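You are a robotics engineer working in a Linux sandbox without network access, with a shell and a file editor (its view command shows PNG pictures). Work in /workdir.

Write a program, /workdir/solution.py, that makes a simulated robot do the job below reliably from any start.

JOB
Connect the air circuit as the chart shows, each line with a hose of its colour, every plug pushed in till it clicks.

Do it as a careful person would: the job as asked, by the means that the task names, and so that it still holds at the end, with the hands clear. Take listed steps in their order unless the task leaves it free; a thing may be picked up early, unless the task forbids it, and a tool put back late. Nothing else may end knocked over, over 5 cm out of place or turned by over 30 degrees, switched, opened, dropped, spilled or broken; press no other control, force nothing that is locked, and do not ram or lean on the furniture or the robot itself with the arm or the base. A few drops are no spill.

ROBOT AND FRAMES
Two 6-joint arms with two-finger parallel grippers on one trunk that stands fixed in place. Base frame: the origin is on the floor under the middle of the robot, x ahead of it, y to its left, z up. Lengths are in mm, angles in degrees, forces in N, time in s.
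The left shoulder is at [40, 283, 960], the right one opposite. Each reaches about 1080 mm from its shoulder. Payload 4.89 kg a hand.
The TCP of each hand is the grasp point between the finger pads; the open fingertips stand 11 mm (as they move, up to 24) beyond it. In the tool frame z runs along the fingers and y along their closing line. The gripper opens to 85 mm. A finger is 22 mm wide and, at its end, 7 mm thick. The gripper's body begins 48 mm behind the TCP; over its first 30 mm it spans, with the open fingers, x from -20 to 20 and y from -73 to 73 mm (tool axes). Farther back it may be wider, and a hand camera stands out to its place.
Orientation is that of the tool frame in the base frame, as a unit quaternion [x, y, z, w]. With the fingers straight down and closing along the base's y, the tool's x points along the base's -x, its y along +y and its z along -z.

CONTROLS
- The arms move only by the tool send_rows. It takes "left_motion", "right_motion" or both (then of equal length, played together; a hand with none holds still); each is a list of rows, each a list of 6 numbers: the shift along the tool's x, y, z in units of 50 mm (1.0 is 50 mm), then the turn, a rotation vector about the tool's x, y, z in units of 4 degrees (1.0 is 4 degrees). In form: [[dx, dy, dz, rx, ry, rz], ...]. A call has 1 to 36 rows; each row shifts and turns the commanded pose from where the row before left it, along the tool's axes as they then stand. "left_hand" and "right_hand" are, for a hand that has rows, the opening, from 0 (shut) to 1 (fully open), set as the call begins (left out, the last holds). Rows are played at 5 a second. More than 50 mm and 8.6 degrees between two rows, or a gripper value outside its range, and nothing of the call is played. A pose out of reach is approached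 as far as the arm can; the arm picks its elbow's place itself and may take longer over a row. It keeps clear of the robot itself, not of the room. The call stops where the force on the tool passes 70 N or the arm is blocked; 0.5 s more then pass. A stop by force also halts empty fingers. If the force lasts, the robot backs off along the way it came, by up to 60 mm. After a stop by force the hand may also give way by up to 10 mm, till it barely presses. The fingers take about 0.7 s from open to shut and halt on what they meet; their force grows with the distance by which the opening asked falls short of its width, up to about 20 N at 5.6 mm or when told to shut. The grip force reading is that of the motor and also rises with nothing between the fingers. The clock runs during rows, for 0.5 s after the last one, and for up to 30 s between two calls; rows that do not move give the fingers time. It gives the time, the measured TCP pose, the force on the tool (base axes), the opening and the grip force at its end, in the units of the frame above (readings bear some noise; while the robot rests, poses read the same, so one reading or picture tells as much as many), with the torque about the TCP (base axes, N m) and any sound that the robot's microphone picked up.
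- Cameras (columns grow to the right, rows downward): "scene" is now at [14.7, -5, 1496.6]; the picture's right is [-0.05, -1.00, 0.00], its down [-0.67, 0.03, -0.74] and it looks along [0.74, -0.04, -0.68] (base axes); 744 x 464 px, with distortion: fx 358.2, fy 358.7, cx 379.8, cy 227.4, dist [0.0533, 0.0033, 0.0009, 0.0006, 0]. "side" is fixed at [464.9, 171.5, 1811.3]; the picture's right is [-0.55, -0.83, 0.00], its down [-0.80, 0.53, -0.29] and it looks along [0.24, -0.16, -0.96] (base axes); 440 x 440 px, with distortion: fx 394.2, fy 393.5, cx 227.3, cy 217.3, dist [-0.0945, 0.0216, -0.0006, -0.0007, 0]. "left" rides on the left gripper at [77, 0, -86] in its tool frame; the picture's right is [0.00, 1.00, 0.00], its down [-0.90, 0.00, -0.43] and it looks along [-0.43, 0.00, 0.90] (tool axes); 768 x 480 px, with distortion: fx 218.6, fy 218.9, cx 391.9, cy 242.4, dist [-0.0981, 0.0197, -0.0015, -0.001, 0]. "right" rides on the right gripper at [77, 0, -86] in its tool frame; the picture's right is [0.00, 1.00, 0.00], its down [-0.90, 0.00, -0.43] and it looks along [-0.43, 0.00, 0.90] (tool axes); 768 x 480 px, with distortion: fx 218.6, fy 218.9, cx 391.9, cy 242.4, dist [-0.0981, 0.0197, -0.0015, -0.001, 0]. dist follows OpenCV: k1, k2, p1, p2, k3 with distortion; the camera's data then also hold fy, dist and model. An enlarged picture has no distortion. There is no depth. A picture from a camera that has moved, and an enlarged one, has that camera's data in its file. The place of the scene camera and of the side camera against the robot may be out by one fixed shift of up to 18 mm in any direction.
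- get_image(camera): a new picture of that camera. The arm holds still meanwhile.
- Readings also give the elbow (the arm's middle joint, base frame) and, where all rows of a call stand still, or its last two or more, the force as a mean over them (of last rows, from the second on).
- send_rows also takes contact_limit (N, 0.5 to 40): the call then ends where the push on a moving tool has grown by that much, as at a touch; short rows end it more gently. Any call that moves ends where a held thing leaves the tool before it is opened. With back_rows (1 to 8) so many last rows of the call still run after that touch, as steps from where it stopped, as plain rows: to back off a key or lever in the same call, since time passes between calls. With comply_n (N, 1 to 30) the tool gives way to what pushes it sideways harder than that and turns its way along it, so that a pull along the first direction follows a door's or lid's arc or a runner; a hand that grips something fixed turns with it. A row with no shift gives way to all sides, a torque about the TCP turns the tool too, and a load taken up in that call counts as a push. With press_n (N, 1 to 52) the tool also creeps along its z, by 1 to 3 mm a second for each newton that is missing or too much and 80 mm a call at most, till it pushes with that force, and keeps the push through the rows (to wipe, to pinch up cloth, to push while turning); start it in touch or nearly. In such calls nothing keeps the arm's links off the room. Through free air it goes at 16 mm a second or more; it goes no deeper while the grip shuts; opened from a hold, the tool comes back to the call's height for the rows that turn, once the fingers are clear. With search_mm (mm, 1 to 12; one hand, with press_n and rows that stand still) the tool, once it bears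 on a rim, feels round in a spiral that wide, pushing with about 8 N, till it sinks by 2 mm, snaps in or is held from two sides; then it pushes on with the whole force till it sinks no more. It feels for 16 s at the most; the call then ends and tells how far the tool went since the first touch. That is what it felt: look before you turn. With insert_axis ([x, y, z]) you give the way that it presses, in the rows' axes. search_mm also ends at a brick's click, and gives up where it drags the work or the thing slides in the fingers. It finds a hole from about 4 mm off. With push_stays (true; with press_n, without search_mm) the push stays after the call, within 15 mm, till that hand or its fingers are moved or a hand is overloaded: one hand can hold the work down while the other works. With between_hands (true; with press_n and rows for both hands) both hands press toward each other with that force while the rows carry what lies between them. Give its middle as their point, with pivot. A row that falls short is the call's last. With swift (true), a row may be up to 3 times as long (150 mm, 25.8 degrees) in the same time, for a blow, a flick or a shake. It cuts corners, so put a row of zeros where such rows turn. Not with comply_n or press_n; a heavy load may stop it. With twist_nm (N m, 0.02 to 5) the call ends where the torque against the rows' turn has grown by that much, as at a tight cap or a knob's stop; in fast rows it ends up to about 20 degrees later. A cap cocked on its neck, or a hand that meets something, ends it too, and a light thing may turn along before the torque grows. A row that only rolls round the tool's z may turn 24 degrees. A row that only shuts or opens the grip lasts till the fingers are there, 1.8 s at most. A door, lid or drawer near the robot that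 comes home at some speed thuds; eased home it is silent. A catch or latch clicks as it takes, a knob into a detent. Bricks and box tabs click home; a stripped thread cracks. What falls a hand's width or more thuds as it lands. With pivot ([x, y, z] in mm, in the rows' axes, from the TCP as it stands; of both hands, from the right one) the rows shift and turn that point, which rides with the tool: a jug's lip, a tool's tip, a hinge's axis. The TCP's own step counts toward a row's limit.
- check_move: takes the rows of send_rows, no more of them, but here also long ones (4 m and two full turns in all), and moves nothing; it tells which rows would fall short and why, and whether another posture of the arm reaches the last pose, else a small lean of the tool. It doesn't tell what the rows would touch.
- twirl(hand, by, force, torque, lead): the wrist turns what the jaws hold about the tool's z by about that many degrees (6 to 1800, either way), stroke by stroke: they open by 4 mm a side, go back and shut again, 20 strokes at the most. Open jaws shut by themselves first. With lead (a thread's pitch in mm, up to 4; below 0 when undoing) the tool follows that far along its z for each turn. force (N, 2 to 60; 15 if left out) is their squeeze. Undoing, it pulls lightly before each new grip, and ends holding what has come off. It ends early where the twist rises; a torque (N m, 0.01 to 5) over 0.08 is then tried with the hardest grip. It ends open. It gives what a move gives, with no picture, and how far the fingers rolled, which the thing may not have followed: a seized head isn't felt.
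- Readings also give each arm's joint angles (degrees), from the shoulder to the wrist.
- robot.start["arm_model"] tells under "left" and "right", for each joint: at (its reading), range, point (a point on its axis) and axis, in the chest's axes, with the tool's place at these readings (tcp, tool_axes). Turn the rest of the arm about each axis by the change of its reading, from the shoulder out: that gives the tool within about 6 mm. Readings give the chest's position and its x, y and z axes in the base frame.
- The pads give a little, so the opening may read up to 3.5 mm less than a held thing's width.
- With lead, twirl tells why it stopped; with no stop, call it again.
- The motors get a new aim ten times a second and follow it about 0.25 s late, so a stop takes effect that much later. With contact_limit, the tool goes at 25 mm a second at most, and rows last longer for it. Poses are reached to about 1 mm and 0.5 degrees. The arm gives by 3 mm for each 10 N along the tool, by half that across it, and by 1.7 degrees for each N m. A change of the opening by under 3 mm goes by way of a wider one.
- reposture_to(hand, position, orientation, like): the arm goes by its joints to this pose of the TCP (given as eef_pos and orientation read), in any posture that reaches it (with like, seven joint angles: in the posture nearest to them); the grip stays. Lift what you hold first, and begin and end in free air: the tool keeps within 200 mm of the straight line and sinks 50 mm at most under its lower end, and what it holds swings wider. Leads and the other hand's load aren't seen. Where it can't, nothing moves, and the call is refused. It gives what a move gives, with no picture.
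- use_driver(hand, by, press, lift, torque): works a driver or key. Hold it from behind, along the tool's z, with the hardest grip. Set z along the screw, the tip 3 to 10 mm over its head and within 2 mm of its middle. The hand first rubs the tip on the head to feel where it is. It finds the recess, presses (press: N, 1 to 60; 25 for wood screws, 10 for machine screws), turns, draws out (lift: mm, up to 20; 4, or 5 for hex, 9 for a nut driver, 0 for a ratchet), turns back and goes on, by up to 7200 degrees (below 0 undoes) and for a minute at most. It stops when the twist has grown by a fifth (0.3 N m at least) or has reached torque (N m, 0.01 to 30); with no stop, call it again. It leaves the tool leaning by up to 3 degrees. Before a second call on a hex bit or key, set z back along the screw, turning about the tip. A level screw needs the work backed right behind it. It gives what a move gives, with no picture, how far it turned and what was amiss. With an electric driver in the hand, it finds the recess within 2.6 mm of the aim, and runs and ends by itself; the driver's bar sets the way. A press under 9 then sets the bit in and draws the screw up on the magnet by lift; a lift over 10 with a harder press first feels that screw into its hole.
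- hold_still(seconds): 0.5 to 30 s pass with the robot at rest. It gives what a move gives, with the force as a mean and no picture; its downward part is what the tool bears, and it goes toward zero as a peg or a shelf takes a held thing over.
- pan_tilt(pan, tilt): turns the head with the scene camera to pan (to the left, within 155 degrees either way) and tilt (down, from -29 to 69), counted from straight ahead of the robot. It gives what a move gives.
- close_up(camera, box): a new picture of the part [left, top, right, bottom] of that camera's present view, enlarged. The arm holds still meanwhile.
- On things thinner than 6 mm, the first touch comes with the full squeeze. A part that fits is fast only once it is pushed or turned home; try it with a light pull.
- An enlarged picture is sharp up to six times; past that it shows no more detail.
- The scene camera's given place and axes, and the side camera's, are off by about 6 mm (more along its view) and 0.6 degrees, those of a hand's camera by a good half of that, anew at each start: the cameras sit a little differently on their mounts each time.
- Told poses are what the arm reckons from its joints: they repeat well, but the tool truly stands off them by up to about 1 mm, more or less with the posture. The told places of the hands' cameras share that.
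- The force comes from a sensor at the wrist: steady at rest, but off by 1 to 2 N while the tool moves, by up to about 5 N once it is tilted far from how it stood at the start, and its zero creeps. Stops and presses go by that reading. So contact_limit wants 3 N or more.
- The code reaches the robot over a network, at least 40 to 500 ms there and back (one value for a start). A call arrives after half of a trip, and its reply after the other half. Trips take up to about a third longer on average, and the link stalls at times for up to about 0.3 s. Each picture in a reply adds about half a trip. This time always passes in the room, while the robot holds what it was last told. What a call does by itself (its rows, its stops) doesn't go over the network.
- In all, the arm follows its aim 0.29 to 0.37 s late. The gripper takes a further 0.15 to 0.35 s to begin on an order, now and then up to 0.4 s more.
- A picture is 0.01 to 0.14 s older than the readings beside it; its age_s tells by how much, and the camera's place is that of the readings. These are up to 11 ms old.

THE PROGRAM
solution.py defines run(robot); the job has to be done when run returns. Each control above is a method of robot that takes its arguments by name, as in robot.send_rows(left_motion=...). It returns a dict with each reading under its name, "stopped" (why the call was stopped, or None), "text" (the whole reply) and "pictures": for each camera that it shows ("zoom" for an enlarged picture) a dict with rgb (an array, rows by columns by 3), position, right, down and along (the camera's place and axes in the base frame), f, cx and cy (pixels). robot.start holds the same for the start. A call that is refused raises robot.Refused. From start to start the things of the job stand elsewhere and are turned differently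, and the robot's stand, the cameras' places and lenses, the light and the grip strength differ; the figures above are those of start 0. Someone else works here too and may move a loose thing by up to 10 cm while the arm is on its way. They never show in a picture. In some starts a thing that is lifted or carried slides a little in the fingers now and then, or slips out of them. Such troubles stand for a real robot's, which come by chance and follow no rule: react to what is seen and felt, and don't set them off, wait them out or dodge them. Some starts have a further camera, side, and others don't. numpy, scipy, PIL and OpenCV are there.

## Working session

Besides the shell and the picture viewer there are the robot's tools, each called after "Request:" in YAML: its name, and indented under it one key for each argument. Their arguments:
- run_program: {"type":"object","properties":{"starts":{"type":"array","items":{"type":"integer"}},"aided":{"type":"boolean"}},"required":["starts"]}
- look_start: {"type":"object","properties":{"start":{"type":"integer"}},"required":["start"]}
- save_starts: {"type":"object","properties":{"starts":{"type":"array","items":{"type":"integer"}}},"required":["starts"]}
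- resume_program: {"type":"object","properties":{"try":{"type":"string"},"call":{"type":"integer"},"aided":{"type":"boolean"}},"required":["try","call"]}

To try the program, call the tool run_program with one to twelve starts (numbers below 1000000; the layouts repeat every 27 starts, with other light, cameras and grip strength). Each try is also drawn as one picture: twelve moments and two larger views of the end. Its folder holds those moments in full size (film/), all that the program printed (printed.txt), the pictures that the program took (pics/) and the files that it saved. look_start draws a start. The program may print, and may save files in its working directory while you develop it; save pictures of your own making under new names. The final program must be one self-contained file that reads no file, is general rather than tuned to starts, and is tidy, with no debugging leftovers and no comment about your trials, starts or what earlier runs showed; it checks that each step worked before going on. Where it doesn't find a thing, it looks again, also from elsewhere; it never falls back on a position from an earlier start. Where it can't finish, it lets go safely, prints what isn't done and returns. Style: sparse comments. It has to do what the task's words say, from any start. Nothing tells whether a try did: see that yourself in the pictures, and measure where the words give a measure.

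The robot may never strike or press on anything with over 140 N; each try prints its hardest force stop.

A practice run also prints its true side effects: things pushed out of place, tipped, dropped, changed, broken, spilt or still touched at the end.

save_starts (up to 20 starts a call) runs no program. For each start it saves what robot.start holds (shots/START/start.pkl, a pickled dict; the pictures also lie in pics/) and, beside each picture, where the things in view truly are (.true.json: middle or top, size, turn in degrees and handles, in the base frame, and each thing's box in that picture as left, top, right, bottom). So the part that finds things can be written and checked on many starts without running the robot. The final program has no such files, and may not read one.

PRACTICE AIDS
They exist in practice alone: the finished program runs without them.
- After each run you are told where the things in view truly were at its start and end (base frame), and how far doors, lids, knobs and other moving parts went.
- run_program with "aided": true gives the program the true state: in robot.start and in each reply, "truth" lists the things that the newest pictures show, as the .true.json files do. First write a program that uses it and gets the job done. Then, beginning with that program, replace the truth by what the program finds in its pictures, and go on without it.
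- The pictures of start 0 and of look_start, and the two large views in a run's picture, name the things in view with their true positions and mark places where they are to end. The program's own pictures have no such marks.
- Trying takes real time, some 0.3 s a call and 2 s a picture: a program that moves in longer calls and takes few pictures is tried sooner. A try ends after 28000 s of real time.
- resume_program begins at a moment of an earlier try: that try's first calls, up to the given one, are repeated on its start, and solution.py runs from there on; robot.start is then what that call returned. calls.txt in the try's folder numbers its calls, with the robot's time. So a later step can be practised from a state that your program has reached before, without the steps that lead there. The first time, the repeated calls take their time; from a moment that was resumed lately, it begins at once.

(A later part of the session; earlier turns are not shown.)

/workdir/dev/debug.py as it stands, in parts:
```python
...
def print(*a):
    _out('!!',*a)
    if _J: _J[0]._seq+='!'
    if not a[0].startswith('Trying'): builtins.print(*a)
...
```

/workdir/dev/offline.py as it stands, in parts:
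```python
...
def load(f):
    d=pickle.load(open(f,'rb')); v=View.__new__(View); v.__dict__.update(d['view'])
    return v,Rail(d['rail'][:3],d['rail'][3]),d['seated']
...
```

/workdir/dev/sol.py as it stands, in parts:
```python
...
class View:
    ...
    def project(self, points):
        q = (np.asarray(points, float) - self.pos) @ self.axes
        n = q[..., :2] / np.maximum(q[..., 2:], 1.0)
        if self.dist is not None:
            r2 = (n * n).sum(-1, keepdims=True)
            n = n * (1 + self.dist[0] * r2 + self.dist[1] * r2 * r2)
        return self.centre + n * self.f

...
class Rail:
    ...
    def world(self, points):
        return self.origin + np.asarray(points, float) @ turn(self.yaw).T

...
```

```bash
cd /workdir; grep -E "MOVE|survey|!!" runs/014_start12/log.txt | cut -c1-220; cat dev/toy.py; cat dev/offline.py
```

```text
[43] survey 1  [('b', [1.25, 1.23], 305, 0), ('b', [1.2, 1.24], 305, 2), ('y', [1.22, 1.24], 310, 0), ('r', [1.14, 1.24], 310, 0), ('r', [1.14, 1.2], 305, 0)]
[43] MOVE shift left red plug [] [-76. 134.] 105.0 -> (array([-195.,  120.]), 84.0) cost -445
[87] survey 2  [('b', [1.25, 1.25], 305, 0), ('b', [1.22, 1.11], 305, 2), ('y', [1.23, 1.24], 305, 0), ('r', [1.25, 1.21], 305, 0), ('r', [1.11, 1.22], 305, 0)]
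[87] MOVE connect left yellow plug [] [-76. 297.] 100.0 -> 1 cost 6
[133] survey 3  [('b', [1.25, 1.25], 305, 0), ('b', [1.2, 1.19], 305, 2), ('y', [1, 1.25], 320, 0), ('r', [1.25, 1.19], 305, 0), ('r', [1.12, 1.23], 305, 0)]
[133] MOVE connect left yellow plug [1] [-78.  27.] -58.0 -> 4 cost 7
[171] survey 4  [('b', [1.25, 1.25], 305, 0), ('b', [1.22, 1.07], 305, 2), ('y', [1, 4], 330, 0), ('r', [1.25, 1.22], 305, 0), ('r', [1.21, 1.15], 305, 0)]
[171] MOVE connect left blue plug [] [-224.  322.] 87.0 -> 3 cost 39
[222] survey 5  [('b', [3, 1.24], 315, 0), ('b', [1.22, 1.19], 305, 1), ('y', [1, 4], 330, 1), ('r', [1.24, 1.15], 305, 0), ('r', [1.19, 1.23], 305, 0)]
[222] MOVE connect right blue plug [3] [-246.  -56.] -111.0 -> 5 cost 24
[277] survey 6  [('b', [5, 3], 325, 0), ('b', [1.19, 1.14], 305, 2), ('y', [1, 4], 325, 0), ('r', [1.25, 1.06], 305, 0), ('r', [1.07, 1.2], 305, 0)]
[277] MOVE shift right blue plug [] [ -21. -409.] 109.0 -> (array([-175., -330.]), 86.0) cost -561
[318] survey 7  [('b', [3, 5], 325, 0), ('b', [1.21, 1.12], 305, 2), ('y', [1, 4], 325, 2), ('r', [1.25, 1.22], 305, 0), ('r', [1.21, 1.19], 305, 1)]
[318] MOVE shift right blue plug [] [-146. -105.] 109.0 -> (array([-175.,    0.]), 89.0) cost -846
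[356] survey 8  [('b', [3, 5], 325, 0), ('b', [1.23, 1.22], 305, 3), ('y', [4, 1], 325, 1), ('r', [1.19, 1.14], 305, 2), ('r', [1.07, 1.17], 305, 0)]
[356] MOVE connect right red plug [] [-140. -343.] -76.0 -> 9 cost 154
[403] survey 9  [('b', [5, 3], 325, 0), ('b', [1.17, 1.24], 305, 3), ('y', [1, 4], 325, 2), ('r', [1.2, 9], 320, 2), ('r', [1.24, 1.23], 305, 0)]
[403] MOVE shift right blue plug [] [-176.   -8.] 98.0 -> (array([-195.,  -30.]), 93.0) cost -307
[437] survey 10  [('b', [3, 5], 325, 0), ('b', [1.24, 1.21], 305, 3), ('y', [4, 1], 325, 1), ('r', [1.19, 9], 320, 2), ('r', [1.22, 1.24], 305, 0)]
[437] MOVE shift right blue plug [] [-193.  -26.] 103.0 -> (array([-195.,    0.]), 93.0) cost -235
[470] survey 11  [('b', [5, 3], 325, 0), ('b', [1.22, 1.24], 305, 3), ('y', [4, 1], 325, 1), ('r', [1.21, 9], 320, 3), ('r', [1.24, 1.18], 305, 0)]
[470] MOVE shift right blue plug [] [-191.   -0.] 107.0 -> (array([-215.,  -30.]), 103.0) cost -351
[506] survey 12  [('b', [3, 5], 325, 0), ('b', [1.23, 1.24], 305, 2), ('y', [1, 4], 325, 1), ('r', [1.22, 9], 320, 2), ('r', [1.09, 1.19], 305, 0)]
[506] MOVE shift right blue plug [] [-155. -310.] 107.0 -> (array([-135., -330.]), 104.0) cost -300
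[544] survey 13  [('b', [3, 5], 325, 0), ('b', [1.22, 1.21], 305, 2), ('y', [4, 1], 325, 1), ('r', [1.19, 9], 320, 2), ('r', [1.21, 1.11], 305, 0)]
[544] MOVE shift right blue plug [] [-208.  -37.] 120.0 -> (array([-235.,  -30.]), 110.0) cost -314
[579] survey 14  [('b', [3, 5], 325, 0), ('b', [1.21, 1.17], 305, 3), ('y', [4, 1], 325, 1), ('r', [1.24, 9], 320, 2), ('r', [1.2, 1.11], 305, 0)]
[579] MOVE shift right blue plug [] [-113. -309.] 124.0 -> (array([-135., -330.]), 108.0) cost -260
[615] survey 15  [('b', [5, 3], 325, 0), ('b', [1.2, 1.24], 305, 2), ('y', [4, 1], 325, 1), ('r', [9, 1.24], 320, 2), ('r', [1.12, 1.18], 305, 0)]
[615] MOVE shift right blue plug [] [-127. -326.] 112.0 -> (array([-135., -300.]), 108.0) cost -244
[649] survey 16  [('b', [5, 3], 325, 0), ('b', [1.2, 1.23], 305, 1), ('y', [4, 1], 325, 1), ('r', [9, 1.21], 320, 1), ('r', [1.23, 1.16], 305, 0)]
[649] MOVE shift right blue plug [] [-129. -307.] 104.0 -> (array([-155., -330.]), 103.0) cost -402
[686] survey 17  [('b', [3, 5], 325, 0), ('b', [1.22, 1.17], 305, 3), ('y', [4, 1], 325, 1), ('r', [1.23, 9], 320, 3), ('r', [1.13, 1.22], 305, 0)]
[686] MOVE shift right blue plug [] [-148. -327.] 108.0 -> (array([-135., -360.]), 105.0) cost -251
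[721] survey 18  [('b', [5, 3], 325, 0), ('b', [1.18, 1.25], 300, 2), ('y', [4, 1], 325, 1), ('r', [1.23, 9], 320, 3), ('r', [1.21, 1.16], 305, 0)]
[721] MOVE unplug right red plug [9] [ -15. -250.] 0.0 -> (array([-215., -240.]), 0.0) cost 420
[780] survey 19  [('b', [5, 3], 325, 0), ('b', [1.25, 1.21], 300, 9), ('y', [4, 1], 330, 1), ('r', [1.25, 1.25], 305, 3), ('r', [1.25, 1.17], 305, 0)]
[780] MOVE connect right red plug [] [-129.  -19.] 29.0 -> 6 cost 44
[830] survey 20  [('b', [5, 3], 325, 0), ('b', [1.17, 1.24], 305, 2), ('y', [4, 1], 325, 1), ('r', [6, 1.14], 305, 1), ('r', [1.24, 1.18], 305, 0)]
[830] MOVE shift right red hose [6] [-141. -111.] -119.0 -> (array([-115., -120.]), -106.0) cost -736
[871] survey 21  [('b', [3, 5], 325, 0), ('b', [1.24, 1.23], 305, 3), ('y', [1, 4], 325, 1), ('r', [6, 1.02], 305, 2), ('r', [1.13, 1.2], 305, 0)]
[871] MOVE shift right red hose [6] [-150.  -98.] -116.0 -> (array([-115., -120.]), -106.0) cost -349
[910] survey 22  [('b', [3, 5], 325, 0), ('b', [1.23, 1.2], 305, 3), ('y', [4, 1], 325, 1), ('r', [6, 1.08], 305, 1), ('r', [1.23, 1.11], 305, 0)]
[910] MOVE shift right red hose [6] [-156. -120.] -108.0 -> (array([ -95., -120.]), -95.0) cost -166
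[948] survey 23  [('b', [3, 5], 325, 0), ('b', [1.19, 1.21], 305, 2), ('y', [1, 4], 325, 1), ('r', [6, 1.15], 310, 0), ('r', [1.25, 1.15], 305, 0)]
[948] MOVE shift right red hose [6] [-195. -157.] -107.0 -> (array([-115., -210.]), -89.0) cost -210
[990] survey 24  [('b', [3, 5], 325, 0), ('b', [1.22, 1.23], 305, 0), ('y', [4, 1], 325, 1), ('r', [6, 1.2], 305, 0), ('r', [1.23, 1.05], 305, 0)]
[990] MOVE connect right red plug [6] [ -84. -282.] -60.0 -> 8 cost 275
[1040] survey 25  [('b', [5, 3], 325, 0), ('b', [1.22, 1.2], 300, 0), ('y', [4, 1], 325, 1), ('r', [8, 6], 320, 0), ('r', [1.18, 1.2], 305, 0)]
[1040] MOVE shift left blue plug [] [-184.  -16.] 106.0 -> (array([-235.,  360.]), 94.0) cost -304
[1093] survey 26  [('b', [5, 3], 325, 0), ('b', [1.22, 1.25], 300, 0), ('y', [4, 1], 330, 1), ('r', [8, 6], 330, 0), ('r', [1.23, 0.99], 305, 0)]
[1093] MOVE connect left blue plug [] [-203.   47.] -50.0 -> 2 cost 48
[1142] survey 27  [('b', [5, 3], 330, 0), ('b', [2, 1.25], 305, 0), ('y', [1, 4], 330, 2), ('r', [6, 8], 330, 0), ('r', [1.23, 1.15], 305, 1)]
[1142] MOVE connect left blue plug [2] [-238.  417.] 129.0 -> 0 cost 24
[1191] survey 28  [('b', [5, 3], 325, 0), ('b', [2, 0], 330, 0), ('y', [4, 1], 330, 2), ('r', [6, 8], 330, 0), ('r', [1.24, 1.14], 305, 0)]
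[1191] MOVE connect right red plug [] [-194.  121.] -94.0 -> 9 cost 57
[1256] survey 29  [('b', [3, 5], 325, 0), ('b', [2, 0], 325, 0), ('y', [4, 1], 325, 2), ('r', [6, 8], 325, 0), ('r', [9, 1.24], 320, 0)]
[1256] MOVE connect right red plug [9] [-216.  -14.] 110.0 -> 7 cost 21
"""2D toy world for the planner's logic."""
import sys,json,os; os.environ['OMP_NUM_THREADS']='1'; os.environ['OPENBLAS_NUM_THREADS']='1'; sys.path.insert(0,'/workdir')
from dev.offline import *
N=18; H=20.
D2=np.diff(np.eye(N),2,axis=0); W=np.ones(N-2); W[[0,-1]]=6
B=float(os.environ.get('B',2400)); KB=np.kron(D2.T@(W[:,None]*D2),np.eye(2))*B/H**3
def relax(p,pins,mu,iters=6):
    p0=p.copy(); p=p.copy()
    for i,q in pins.items(): p[i]=q
    for it in range(iters):
        e=np.diff(p,axis=0); l=np.linalg.norm(e,axis=1); t=e/l[:,None]
        J=np.zeros((N-1,N,2)); J[range(N-1),range(N-1)]=-t; J[range(N-1),range(1,N)]=t; J=J.reshape(N-1,-1)
        w=np.repeat(mu/np.maximum(np.linalg.norm(p-p0,axis=1),.5 if it else 4)+2e-4,2)
        A=KB+3*J.T@J+np.diag(w); g=KB@p.ravel()+3*J.T@(l-H)+w*(p-p0).ravel()
        for i in pins: A[2*i,2*i]+=1e4; A[2*i+1,2*i+1]+=1e4
        d=np.linalg.solve(A,g).reshape(-1,2); p-=d*min(1,8/(np.abs(d).max()+1e-9))
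    return p
class Toy:
    def __init__(s,start,rng):
        T=json.load(open(f'shots/{start%27}/pics/000_scene.true.json'))['things']
        s.rng=rng; s.h=[]
        s.rail=RAILS[start%27]
        pl=[np.array(t['centre'][:2]) for t in T if t['name']=='hose plug']
        for k,c in enumerate(['blue','blue','yellow','red','red']):
            if start<27: a,b=pl[2*k:2*k+2]; m=(a+b)/2; u=unit(b-a)
            else:
                while 1:
                    m=s.rail.world([rng.uniform(-230,-25),rng.uniform(-400,420),0])[:2]; u=heading(90+rng.uniform(-25,25))[:2]
                    x=s.rail.local(np.c_[m+np.outer([-190,190],u),[0,0]])[:,0]
                    if x.max()<-10 and x.min()>-250: break
            s.h.append(dict(c=c,p=m+np.outer(np.linspace(-170,170,N),u)+rng.normal(0,.5,(N,2)),ports=[None,None],t=k))
    def pins(s,h):
        r={}
        for e,port in enumerate(h['ports']):
            if port is not None: r.update({(i if e==0 else N-1-i):s.rail.port(port,-15-20*i)[:2] for i in (0,1)})
        return r
    def mu(s,h,held=()):
        m=np.full(N,.02); m[[0,-1]]=.25
        for i in list(held)+list(s.pins(h)): m*=np.clip((np.abs(np.arange(N)-i)-5)/6,0,1)
        return m
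    def see(s,j):
        j.hoses=[]; j.seated={p:h['c'] for h in s.h for p in h['ports'] if p is not None}
        from scipy.interpolate import CubicSpline
        for h in s.h:
            sp=CubicSpline(np.arange(N)*H,h['p']); xy=sp(np.arange(20,321,5.)); share=np.linspace(0,1,61)
            held=[a for port,a in zip(h['ports'],(share,1-share)) if port is not None]
            z=np.full(61,s.rail.table+3)
            if len(held)==2: z=s.rail.origin[2]-16*np.sin(np.pi*share)**2
            elif held: z+=35*np.cos(np.minimum(held[0]*61/46,1)*np.pi/2)**2
            ends=[seated_plug(s.rail,port,h['c']) if port is not None else Plug(h['c'],np.r_[h['p'][i],s.rail.table+7],float(yaw_of(h['p'][i]-h['p'][k]))) for port,i,k in zip(h['ports'],(0,-1),(1,-2))]
            j.hoses.append(Hose(h['c'],ends,np.c_[xy,z])); j.hoses[-1].toy=h
    def lead(s,h,at,stances,hold=True):
        p=h['p']; i=int(np.linalg.norm(p-at[:2],axis=1).argmin()); k=i+1 if i<N-1 else i-1
        off=(p[[i,k]]-at[:2])@turn(at[3])[:2,:2]; cur=at
        for g in stances:
            for c in np.linspace(cur,g,int(max(span(cur,g)/8,abs(g[3]-cur[3])/4))+2)[1:]:
                q=c[:2]+off@turn(c[3])[:2,:2].T
                p=relax(p,{i:q[0],**({k:q[1]} if hold else {}),**s.pins(h)},s.mu(h,[i] if hold else []))
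            cur=g
        h['p']=p; return i
    def settle(s,h):
        for _ in range(25): h['p']=relax(h['p'],s.pins(h),s.mu(h))
    def do(s,j,m,P):
        h=m.hose.toy; j.idle+=1; r=s.rail
        j.setbacks.append(push_stance(r,m.kind,m.grasp)[:3] if m.pushes else m.grasp[:3])
        if m.kind in('connect','shift') and P.others[m.hose].finger_gaps(m.grasp[None,:3],m.grasp[None,3],m.grasp[4],m.opening)[0]<0: return 'veto'
        if m.kind=='unplug': h['ports']=[None if p==m.plug.port else p for p in h['ports']]
        if m.kind=='connect':
            gate=stance(r.port(m.port,-90),r.yaw,15)
            if s.rng.random()<SLIP:
                s.lead(h,m.grasp,[m.grasp+(gate-m.grasp)*s.rng.random()]); s.settle(h); return 'slip'
            i=s.lead(h,m.grasp,[gate,stance(r.port(m.port,-15),r.yaw,15)])
            h['ports'][int(i>5)]=m.port; j.idle=0; j.setbacks=[]
        elif m.kind=='nudge': s.lead(h,stance(m.grasp[:3]+42*unit((m.goal-m.grasp)[:3]),m.grasp[3]),[m.goal+stance(25*unit((m.goal-m.grasp)[:3]),0)],False)
        else: s.lead(h,m.grasp,[m.goal],m.kind!='rake')
        s.settle(h); return ''
    def draw(s,m,text):
        im=np.full((130,440,3),120,np.uint8); f=lambda p:(((s.rail.local(np.c_[p[...,:2].reshape(-1,2),np.zeros(p[...,0].size)])[:,1::-1])*-1+[680,75])/3).astype(np.int32)
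        cv2.line(im,(104,25),(349,25),(0,0,0),2); cv2.line(im,(0,117),(440,117),(0,0,0),1)
        for h in s.h:
            c=dict(blue=(255,80,0),red=(0,0,220),yellow=(0,220,240))[h['c']]; q=f(h['p']); cv2.polylines(im,[q],False,c,1,cv2.LINE_AA)
            for e in (0,-1): cv2.circle(im,tuple(q[e]),3,c,-1)
        if m: cv2.arrowedLine(im,tuple(f(m.grasp)[0]),tuple(f(s.rail.port(m.port) if m.goal is None else m.goal)[0]),(255,255,255),1,tipLength=.08)
        cv2.putText(im,text,(3,12),0,.42,(255,255,255),1); im[:,-1]=0; return im
RAILS=pickle.load(open('dev/rails.pkl','rb')); RAILS=[Rail(x[:3],x[3]) for x in RAILS]
SLIP=float(os.environ.get('SLIP',0))
def play(start):
    t=Toy(start,np.random.default_rng(start)); j=fake(start,t.rail); ims=[]; log=''; t0=time.time(); worst=0
    for n in range(50):
        t.see(j)
        if not j.missing(): break
        P=Planner(j); m=P.best_move()
        if m is None: log+='NONE'; break
        ims.append(t.draw(m,f'{n} {m.kind} {m.arm.hand} {m.cost:.0f}'))
        r=t.do(j,m,P); log+=dict(connect='C' if m.cost<400 else 'X',shift=('s' if m.plug else 'h') if not m.hose.ports else ('f' if m.plug else 'g'),rake='r',nudge='n',unplug='u')[m.kind]+dict(veto='!',slip='~').get(r,'')
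        worst=min(worst,min(t.rail.local(np.c_[h['p'],np.zeros(N)])[:,0].min() for h in t.h))
    ims.append(t.draw(None,'end')); ims+=[0*ims[0]]*(-len(ims)%4)
    cv2.imwrite(f'v/toy{start}.png',np.vstack([np.hstack(ims[i:i+4]) for i in range(0,min(len(ims),32),4)]))
    return f'{start} {"ok" if not j.missing() else "FAIL"} {n} {log} x{worst:.0f} {time.time()-t0:.0f}s'
if __name__=='__main__':
    from multiprocessing import Pool
    for r in Pool(2).imap(play,eval(sys.argv[1])): print(r,flush=True)
import sys,pickle,time,types
sys.path.insert(0,'/workdir')
src=''.join(open(f'/workdir/src/{n}.py').read() for n in 'a_geom b_see c_arm d_plan e_job'.split())
open('/workdir/dev/sol.py','w').write(src)
from dev.sol import *
import dev.sol as sol
np.set_printoptions(precision=1,suppress=True,linewidth=170)
LINES=[('blue',0,2),('blue',3,5),('yellow',1,4),('red',6,8),('red',7,9)]
def fake(start,rail,seated={}):
    r=types.SimpleNamespace(start=pickle.load(open(f'/workdir/shots/{start%27}/start.pkl','rb')))
    j=Job(r); j.rail=rail; j.lines=LINES; j.seated=dict(seated)
    for a in j.arms: a.mouths={p:rail.port(p) for p in range(10) if a.slack(rail.port(p,SEATED),0.,LEAN)>20}
    return j
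def load(f):
    d=pickle.load(open(f,'rb')); v=View.__new__(View); v.__dict__.update(d['view'])
    return v,Rail(d['rail'][:3],d['rail'][3]),d['seated']
def show(j,m):
    if m is None: return None
    return (m.arm.hand,m.hose.colour,'plug' if m.plug else 'hose',j.rail.local(m.grasp[:3]),m.grasp[3:],m.port if m.goal is None else (j.rail.local(m.goal[:3]),m.goal[3:]),round(float(m.cost),0))
```

```bash
cd /workdir; cat dev/mont.py; python3 dev/mont.py 2 800 runs/014_start12/s0{6,7,8,9}.png runs/014_start12/s1{0,3,6,8}.png runs/014_start12/s2{0,2}.png
```

```text
import sys,cv2,numpy as np,os
cols,w=int(sys.argv[1]),int(sys.argv[2]); ims=[]
for f in sys.argv[3:]:
    im=cv2.imread(f)
    if im is None: continue
    im=cv2.resize(im,(w,int(im.shape[0]*w/im.shape[1])),interpolation=cv2.INTER_AREA)
    cv2.putText(im,os.path.basename(f)[:-4],(4,14),0,.5,(0,255,255),1); ims.append(im)
rows=[]
for i in range(0,len(ims),cols):
    r=ims[i:i+cols]; h=max(x.shape[0] for x in r)
    r=[np.pad(x,((0,h-x.shape[0]),(0,0),(0,0))) for x in r]+[np.zeros((h,w,3),np.uint8)]*(cols-len(r))
    rows.append(np.hstack(r))
cv2.imwrite('/workdir/v/a.png',np.vstack(rows))
```

View /workdir/v/a.png

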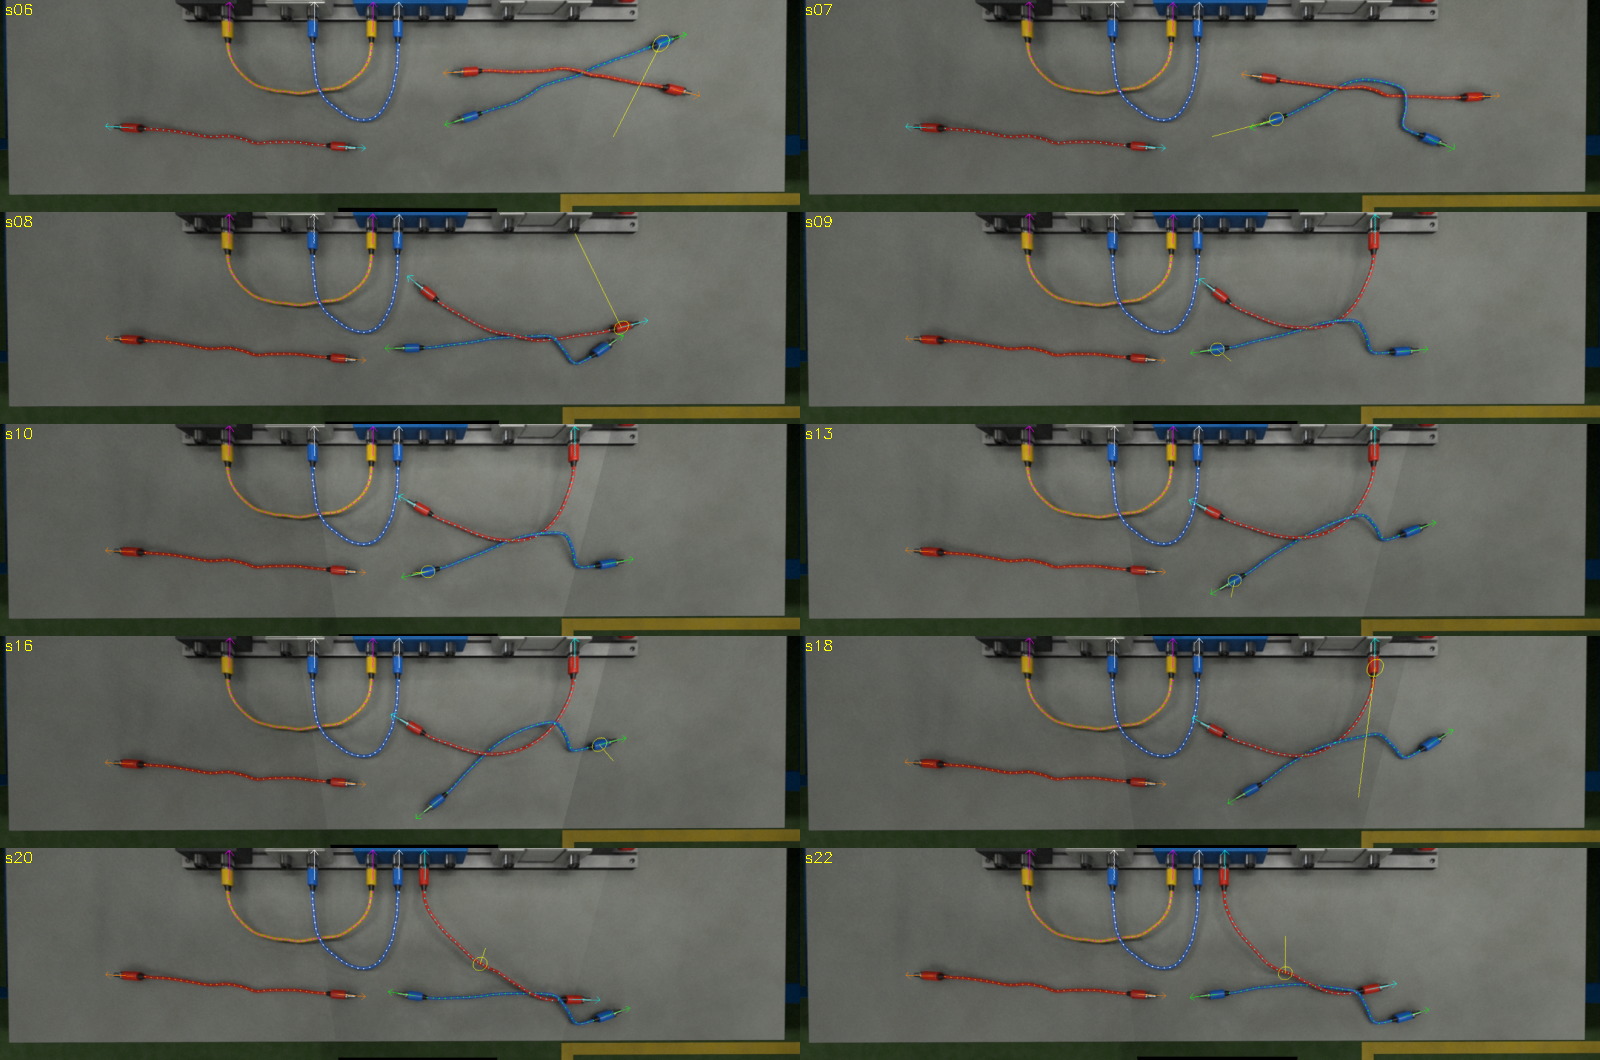

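```bash
cd /workdir; ls runs/014_start6 | grep -v -E "^[hs][0-9]"; ls runs/014_start6/film | head -20; grep -h -B1 -A0 "push " runs/014_start6/log.txt | cut -c1-120; ls runs/014_start6/h* | tail -14
```

```text
calls.txt
film
film.png
log.txt
pics
printed.txt
solution.py
00_0s.png
01_37s.png
02_67s.png
03_120s.png
04_197s.png
05_248s.png
06_344s.png
07_429s.png
08_600s.png
09_825s.png
10_917s.png
11_1032s.png
[197]   entered F [-3.7  2.7  0.3]
[200]   push True F [-10.7   2.    0.6] X -14.9
--
[254]   entered F [-2.1  0.4 -2. ]
[257]   push True F [-7.8 -1.3 -2.1] X -14.2
--
[466]   entered F [-3.1  1.3  1.4]
[469]   push True F [-10.4   3.5   2. ] X -15.7
--
[519]   entered F [-3.7 -1.   0.2]
[522]   push True F [-10.2  -0.9   0.9] X -15.2
--
[576]   entered F [-3.2 -0.9  0.2]
[579]   push True F [-13.6   0.9   1.9] X -16.5
--
[630]   entered F [-2.4 -0.8  2. ]
[633]   push True F [-11.5  -0.6   1.3] X -15.8
--
[689]   entered F [-4.3  0.8  1.1]
[692]   push True F [-10.8   1.1   1.7] X -15.7
--
[746]   entered F [-2.1 -1.5 -0.2]
[749]   push True F [-8.7 -0.1 -0.8] X -15.6
--
[856]   entered F [-2.9 -0.3 -0.2]
[860]   push True F [-13.4  -2.    2.1] X -16.2
--
[914]   entered F [-2.9  0.4  0.1]
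[917]   push True F [-8.2 -0.1  0.5] X -15.8
runs/014_start6/h15_0815.jpg
runs/014_start6/h15_0820.jpg
runs/014_start6/h15_0828.jpg
runs/014_start6/h15_0847.jpg
runs/014_start6/h16_0877.jpg
runs/014_start6/h16_0884.jpg
runs/014_start6/h16_0892.jpg
runs/014_start6/h16_0905.jpg
runs/014_start6/h16_0934.jpg
runs/014_start6/h16_0982.jpg
runs/014_start6/h16_1007.jpg
runs/014_start6/h16_1011.jpg
runs/014_start6/h16_1023.jpg
runs/014_start6/h16_1027.jpg
```

```bash
cd /workdir; python3 dev/mont.py 2 768 runs/014_start6/h16_0934.jpg runs/014_start6/h16_1007.jpg runs/014_start6/h16_1011.jpg runs/014_start6/h16_1027.jpg; grep -E "pop|heard" runs/014_start12/log.txt; grep -n "pop" runs/014_start12/calls.txt | head -3; sed -n 1,12p runs/014_start12/calls.txt | cut -c1-200
```

```text
      send_rows stopped in row 5 (left hand): it sank and bears again, or is held from two sides; the comm ['heard: snap'] [[0.1, 0.4, 0.8]]
heard: snap
      send_rows  ['heard: pop'] [[-0.1, -0.2, -0.7]]
      send_rows stopped in row 5 (right hand): it sank and bears again, or is held from two sides; the com ['heard: snap'] [[-0.8, -0.9, -0.2]]
heard: snap
1 2.5 s send_rows
2 5.2 s send_rows
3 5.4 s get_image
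4 5.6 s close_up
5 7.4 s close_up
6 11.2 s send_rows
7 11.3 s close_up
8 14.7 s send_rows
9 14.8 s close_up
10 18.7 s send_rows
11 18.9 s close_up
12 24.4 s send_rows
```

View /workdir/v/a.png

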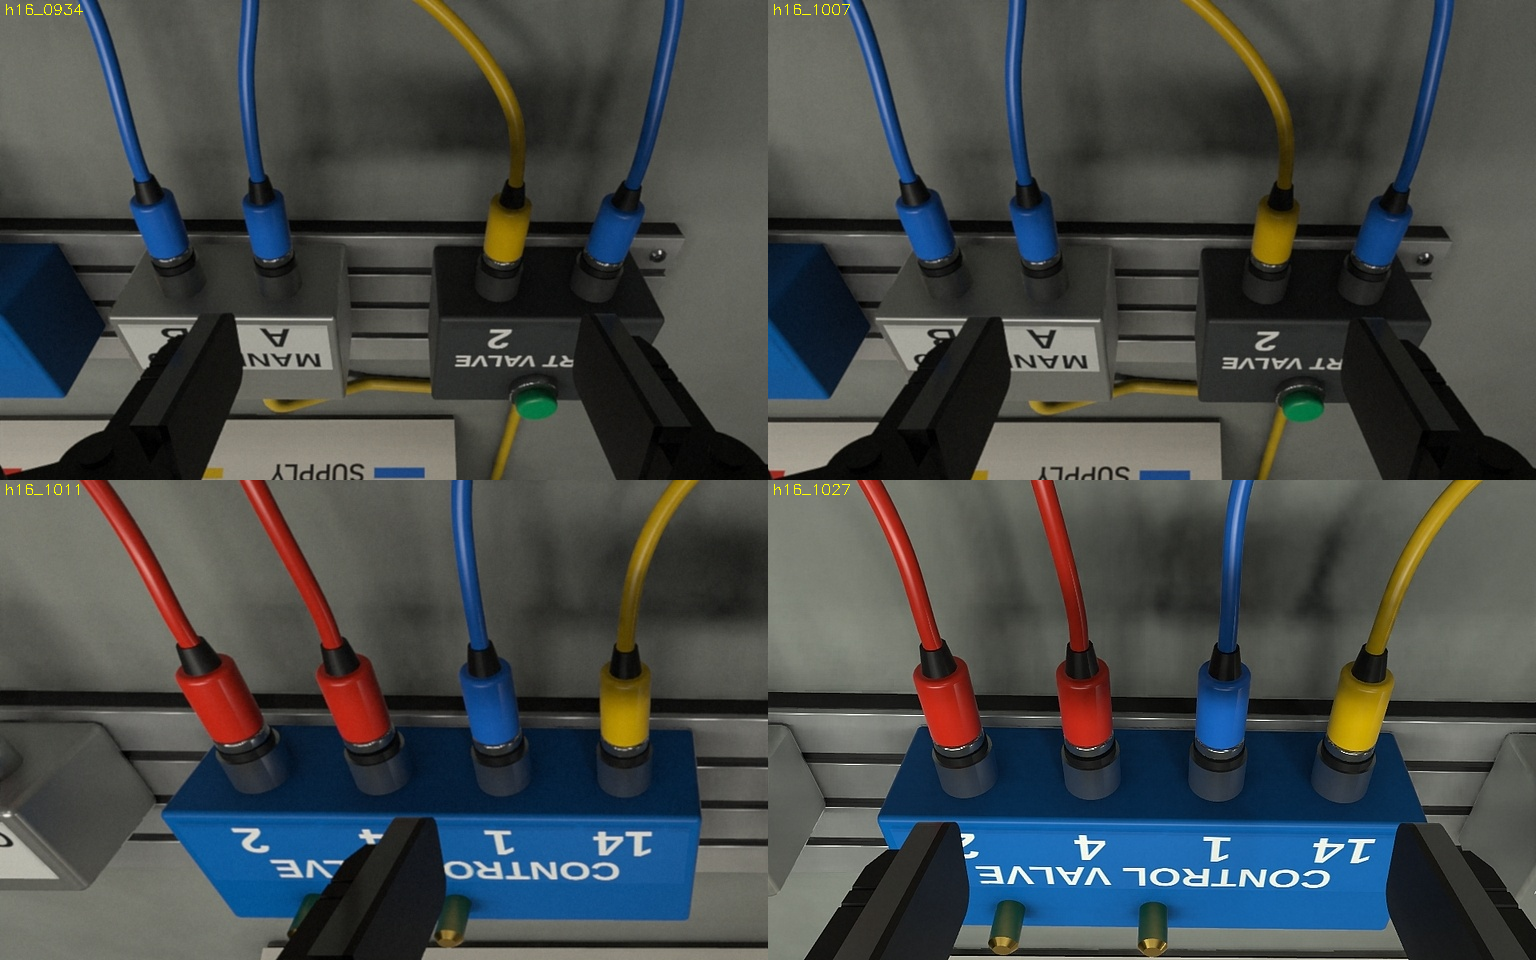

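```bash
cd /workdir; grep -E "FLAWS" runs/014_start0/log.txt | head -4 | cut -c1-200; grep -E "FLAWS|MOVE" runs/014_start16/log.txt | cut -c1-200; python3 - <<'E'
from dev.offline import *
ims=[]
for f in ('runs/014_start0/s10.pkl','runs/014_start16/s02.pkl'):
    v,rail,seated=load(f); im=v.rgb[:,:,::-1].copy()
    for x in (-272,75,150,200):
        a,b=v.project(rail.world([[x,-630,-38],[x,670,-38]])).astype(int); cv2.line(im,tuple(a),tuple(b),(0,255,0),1)
    print(im.shape); ims.append(cv2.resize(im,(1500,int(1500*im.shape[0]/im.shape[1])),interpolation=cv2.INTER_AREA))
cv2.imwrite('v/a.png',np.vstack(ims))
E
```

```text
[534] survey 10 FLAWS [('b', [3, 5], 325, 0), ('b', [1.23, 1.22], 305, 0), ('y', [1.08], 305, 0), ('r', [6, 8], 330, 0), ('r', [1.15, 1.25], 305, 0)]
[548] survey 11 FLAWS [('b', [3, 5], 325, 0), ('b', [1.21, 1.1], 305, 0), ('y', [1.01], 305, 0), ('r', [6, 8], 325, 0), ('r', [1.17, 1.23], 305, 0)]
[555] survey 12 FLAWS [('b', [5, 3], 340, 0), ('b', [1.22, 1.25], 305, 0), ('y', [0.97], 305, 0), ('r', [8, 6], 345, 0), ('r', [1.25, 1.24], 305, 0)]
[608] survey 13 FLAWS [('b', [3, 5], 325, 0), ('b', [1.08, 1.25], 305, 0), ('y', [1.14], 305, 1), ('r', [6, 8], 330, 0), ('r', [1.18, 1.25], 305, 0)]
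[51] MOVE shift left yellow plug [] [-38. 409.] 95.0 -> (array([-155.,  540.]), 108.0) cost -336
[106] MOVE connect right blue plug [] [-67. -43.] 95.0 -> 3 cost 189
[174] survey 3 FLAWS [('b', [3, 1.2], 320, 0), ('b', [1.21, 1.25], 305, 0), ('y', [1.18, 1.25], 305, 0), ('r', [1.21, 1.15], 305, 0), ('r', [1.24], 280, 0)]
[187] survey 4 FLAWS [('b', [3, 1.23], 320, 0), ('b', [1.25, 1.14], 305, 0), ('y', [1.22, 1.25], 305, 0), ('r', [1.17, 1.22], 305, 0), ('r', [1.21], 285, 0)]
[194] survey 5 FLAWS [('b', [3, 1.21], 320, 0), ('b', [1.24, 1.23], 310, 0), ('y', [1.25, 1.25], 310, 0), ('r', [1.23, 1.25], 305, 0), ('r', [1.22], 295, 0)]
[194] MOVE connect right blue plug [3] [-134. -113.] -75.0 -> 5 cost 89
[250] MOVE connect right red plug [] [-226.  -46.] -104.0 -> 9 cost 46
[314] MOVE connect right red plug [9] [-202.   -7.] 107.0 -> 7 cost 19
[370] MOVE connect right red plug [] [-141.   -0.] 78.0 -> 6 cost 73
[423] MOVE connect right red plug [6] [-207. -259.] -107.0 -> 8 cost 22
[481] MOVE connect left yellow plug [] [-54. 221.] -72.0 -> 4 cost 144
[538] MOVE connect left yellow plug [4] [-178.  314.] 99.0 -> 1 cost 69
[593] MOVE connect left blue plug [] [-215.  116.] -91.0 -> 2 cost 21
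[648] MOVE connect left blue plug [2] [-201.  433.] 107.0 -> 0 cost 22
(506, 2001, 3)
(505, 2001, 3)
```

View /workdir/v/a.png

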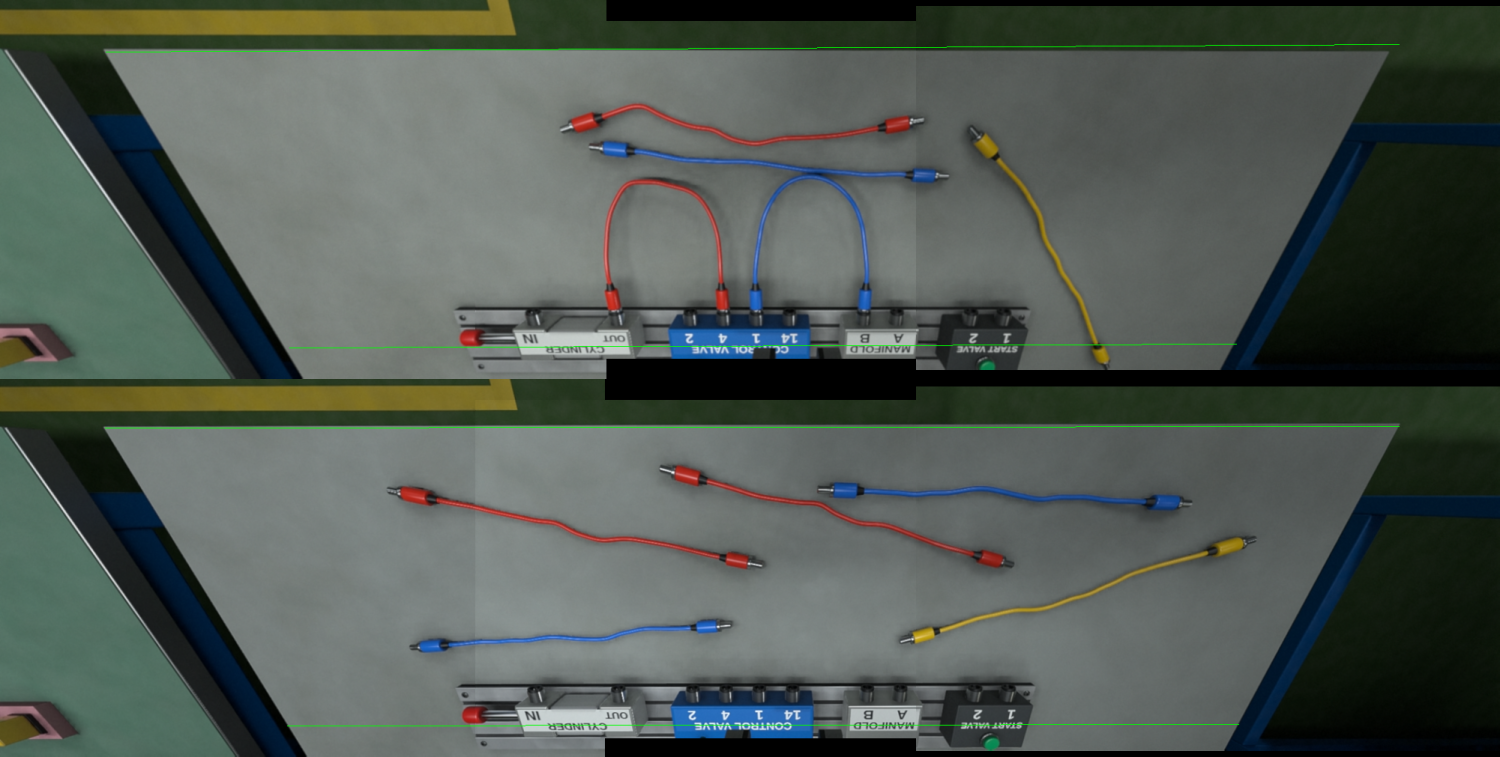

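```bash
cd /workdir; python3 dev/mont.py 1 1320 runs/014_start16/s0{2,3,6}.png; cp v/a.png v/b.png; python3 -c "
import cv2
a=cv2.imread('start0/pics/000_scene.png'); b=cv2.imread('v/b.png')
a=cv2.resize(a[60:400],None,fx=1320/744,fy=1320/744)
import numpy as np
cv2.imwrite('v/a.png',np.vstack([b,a[:, :1320]]))"
```

```text
(no output)
```

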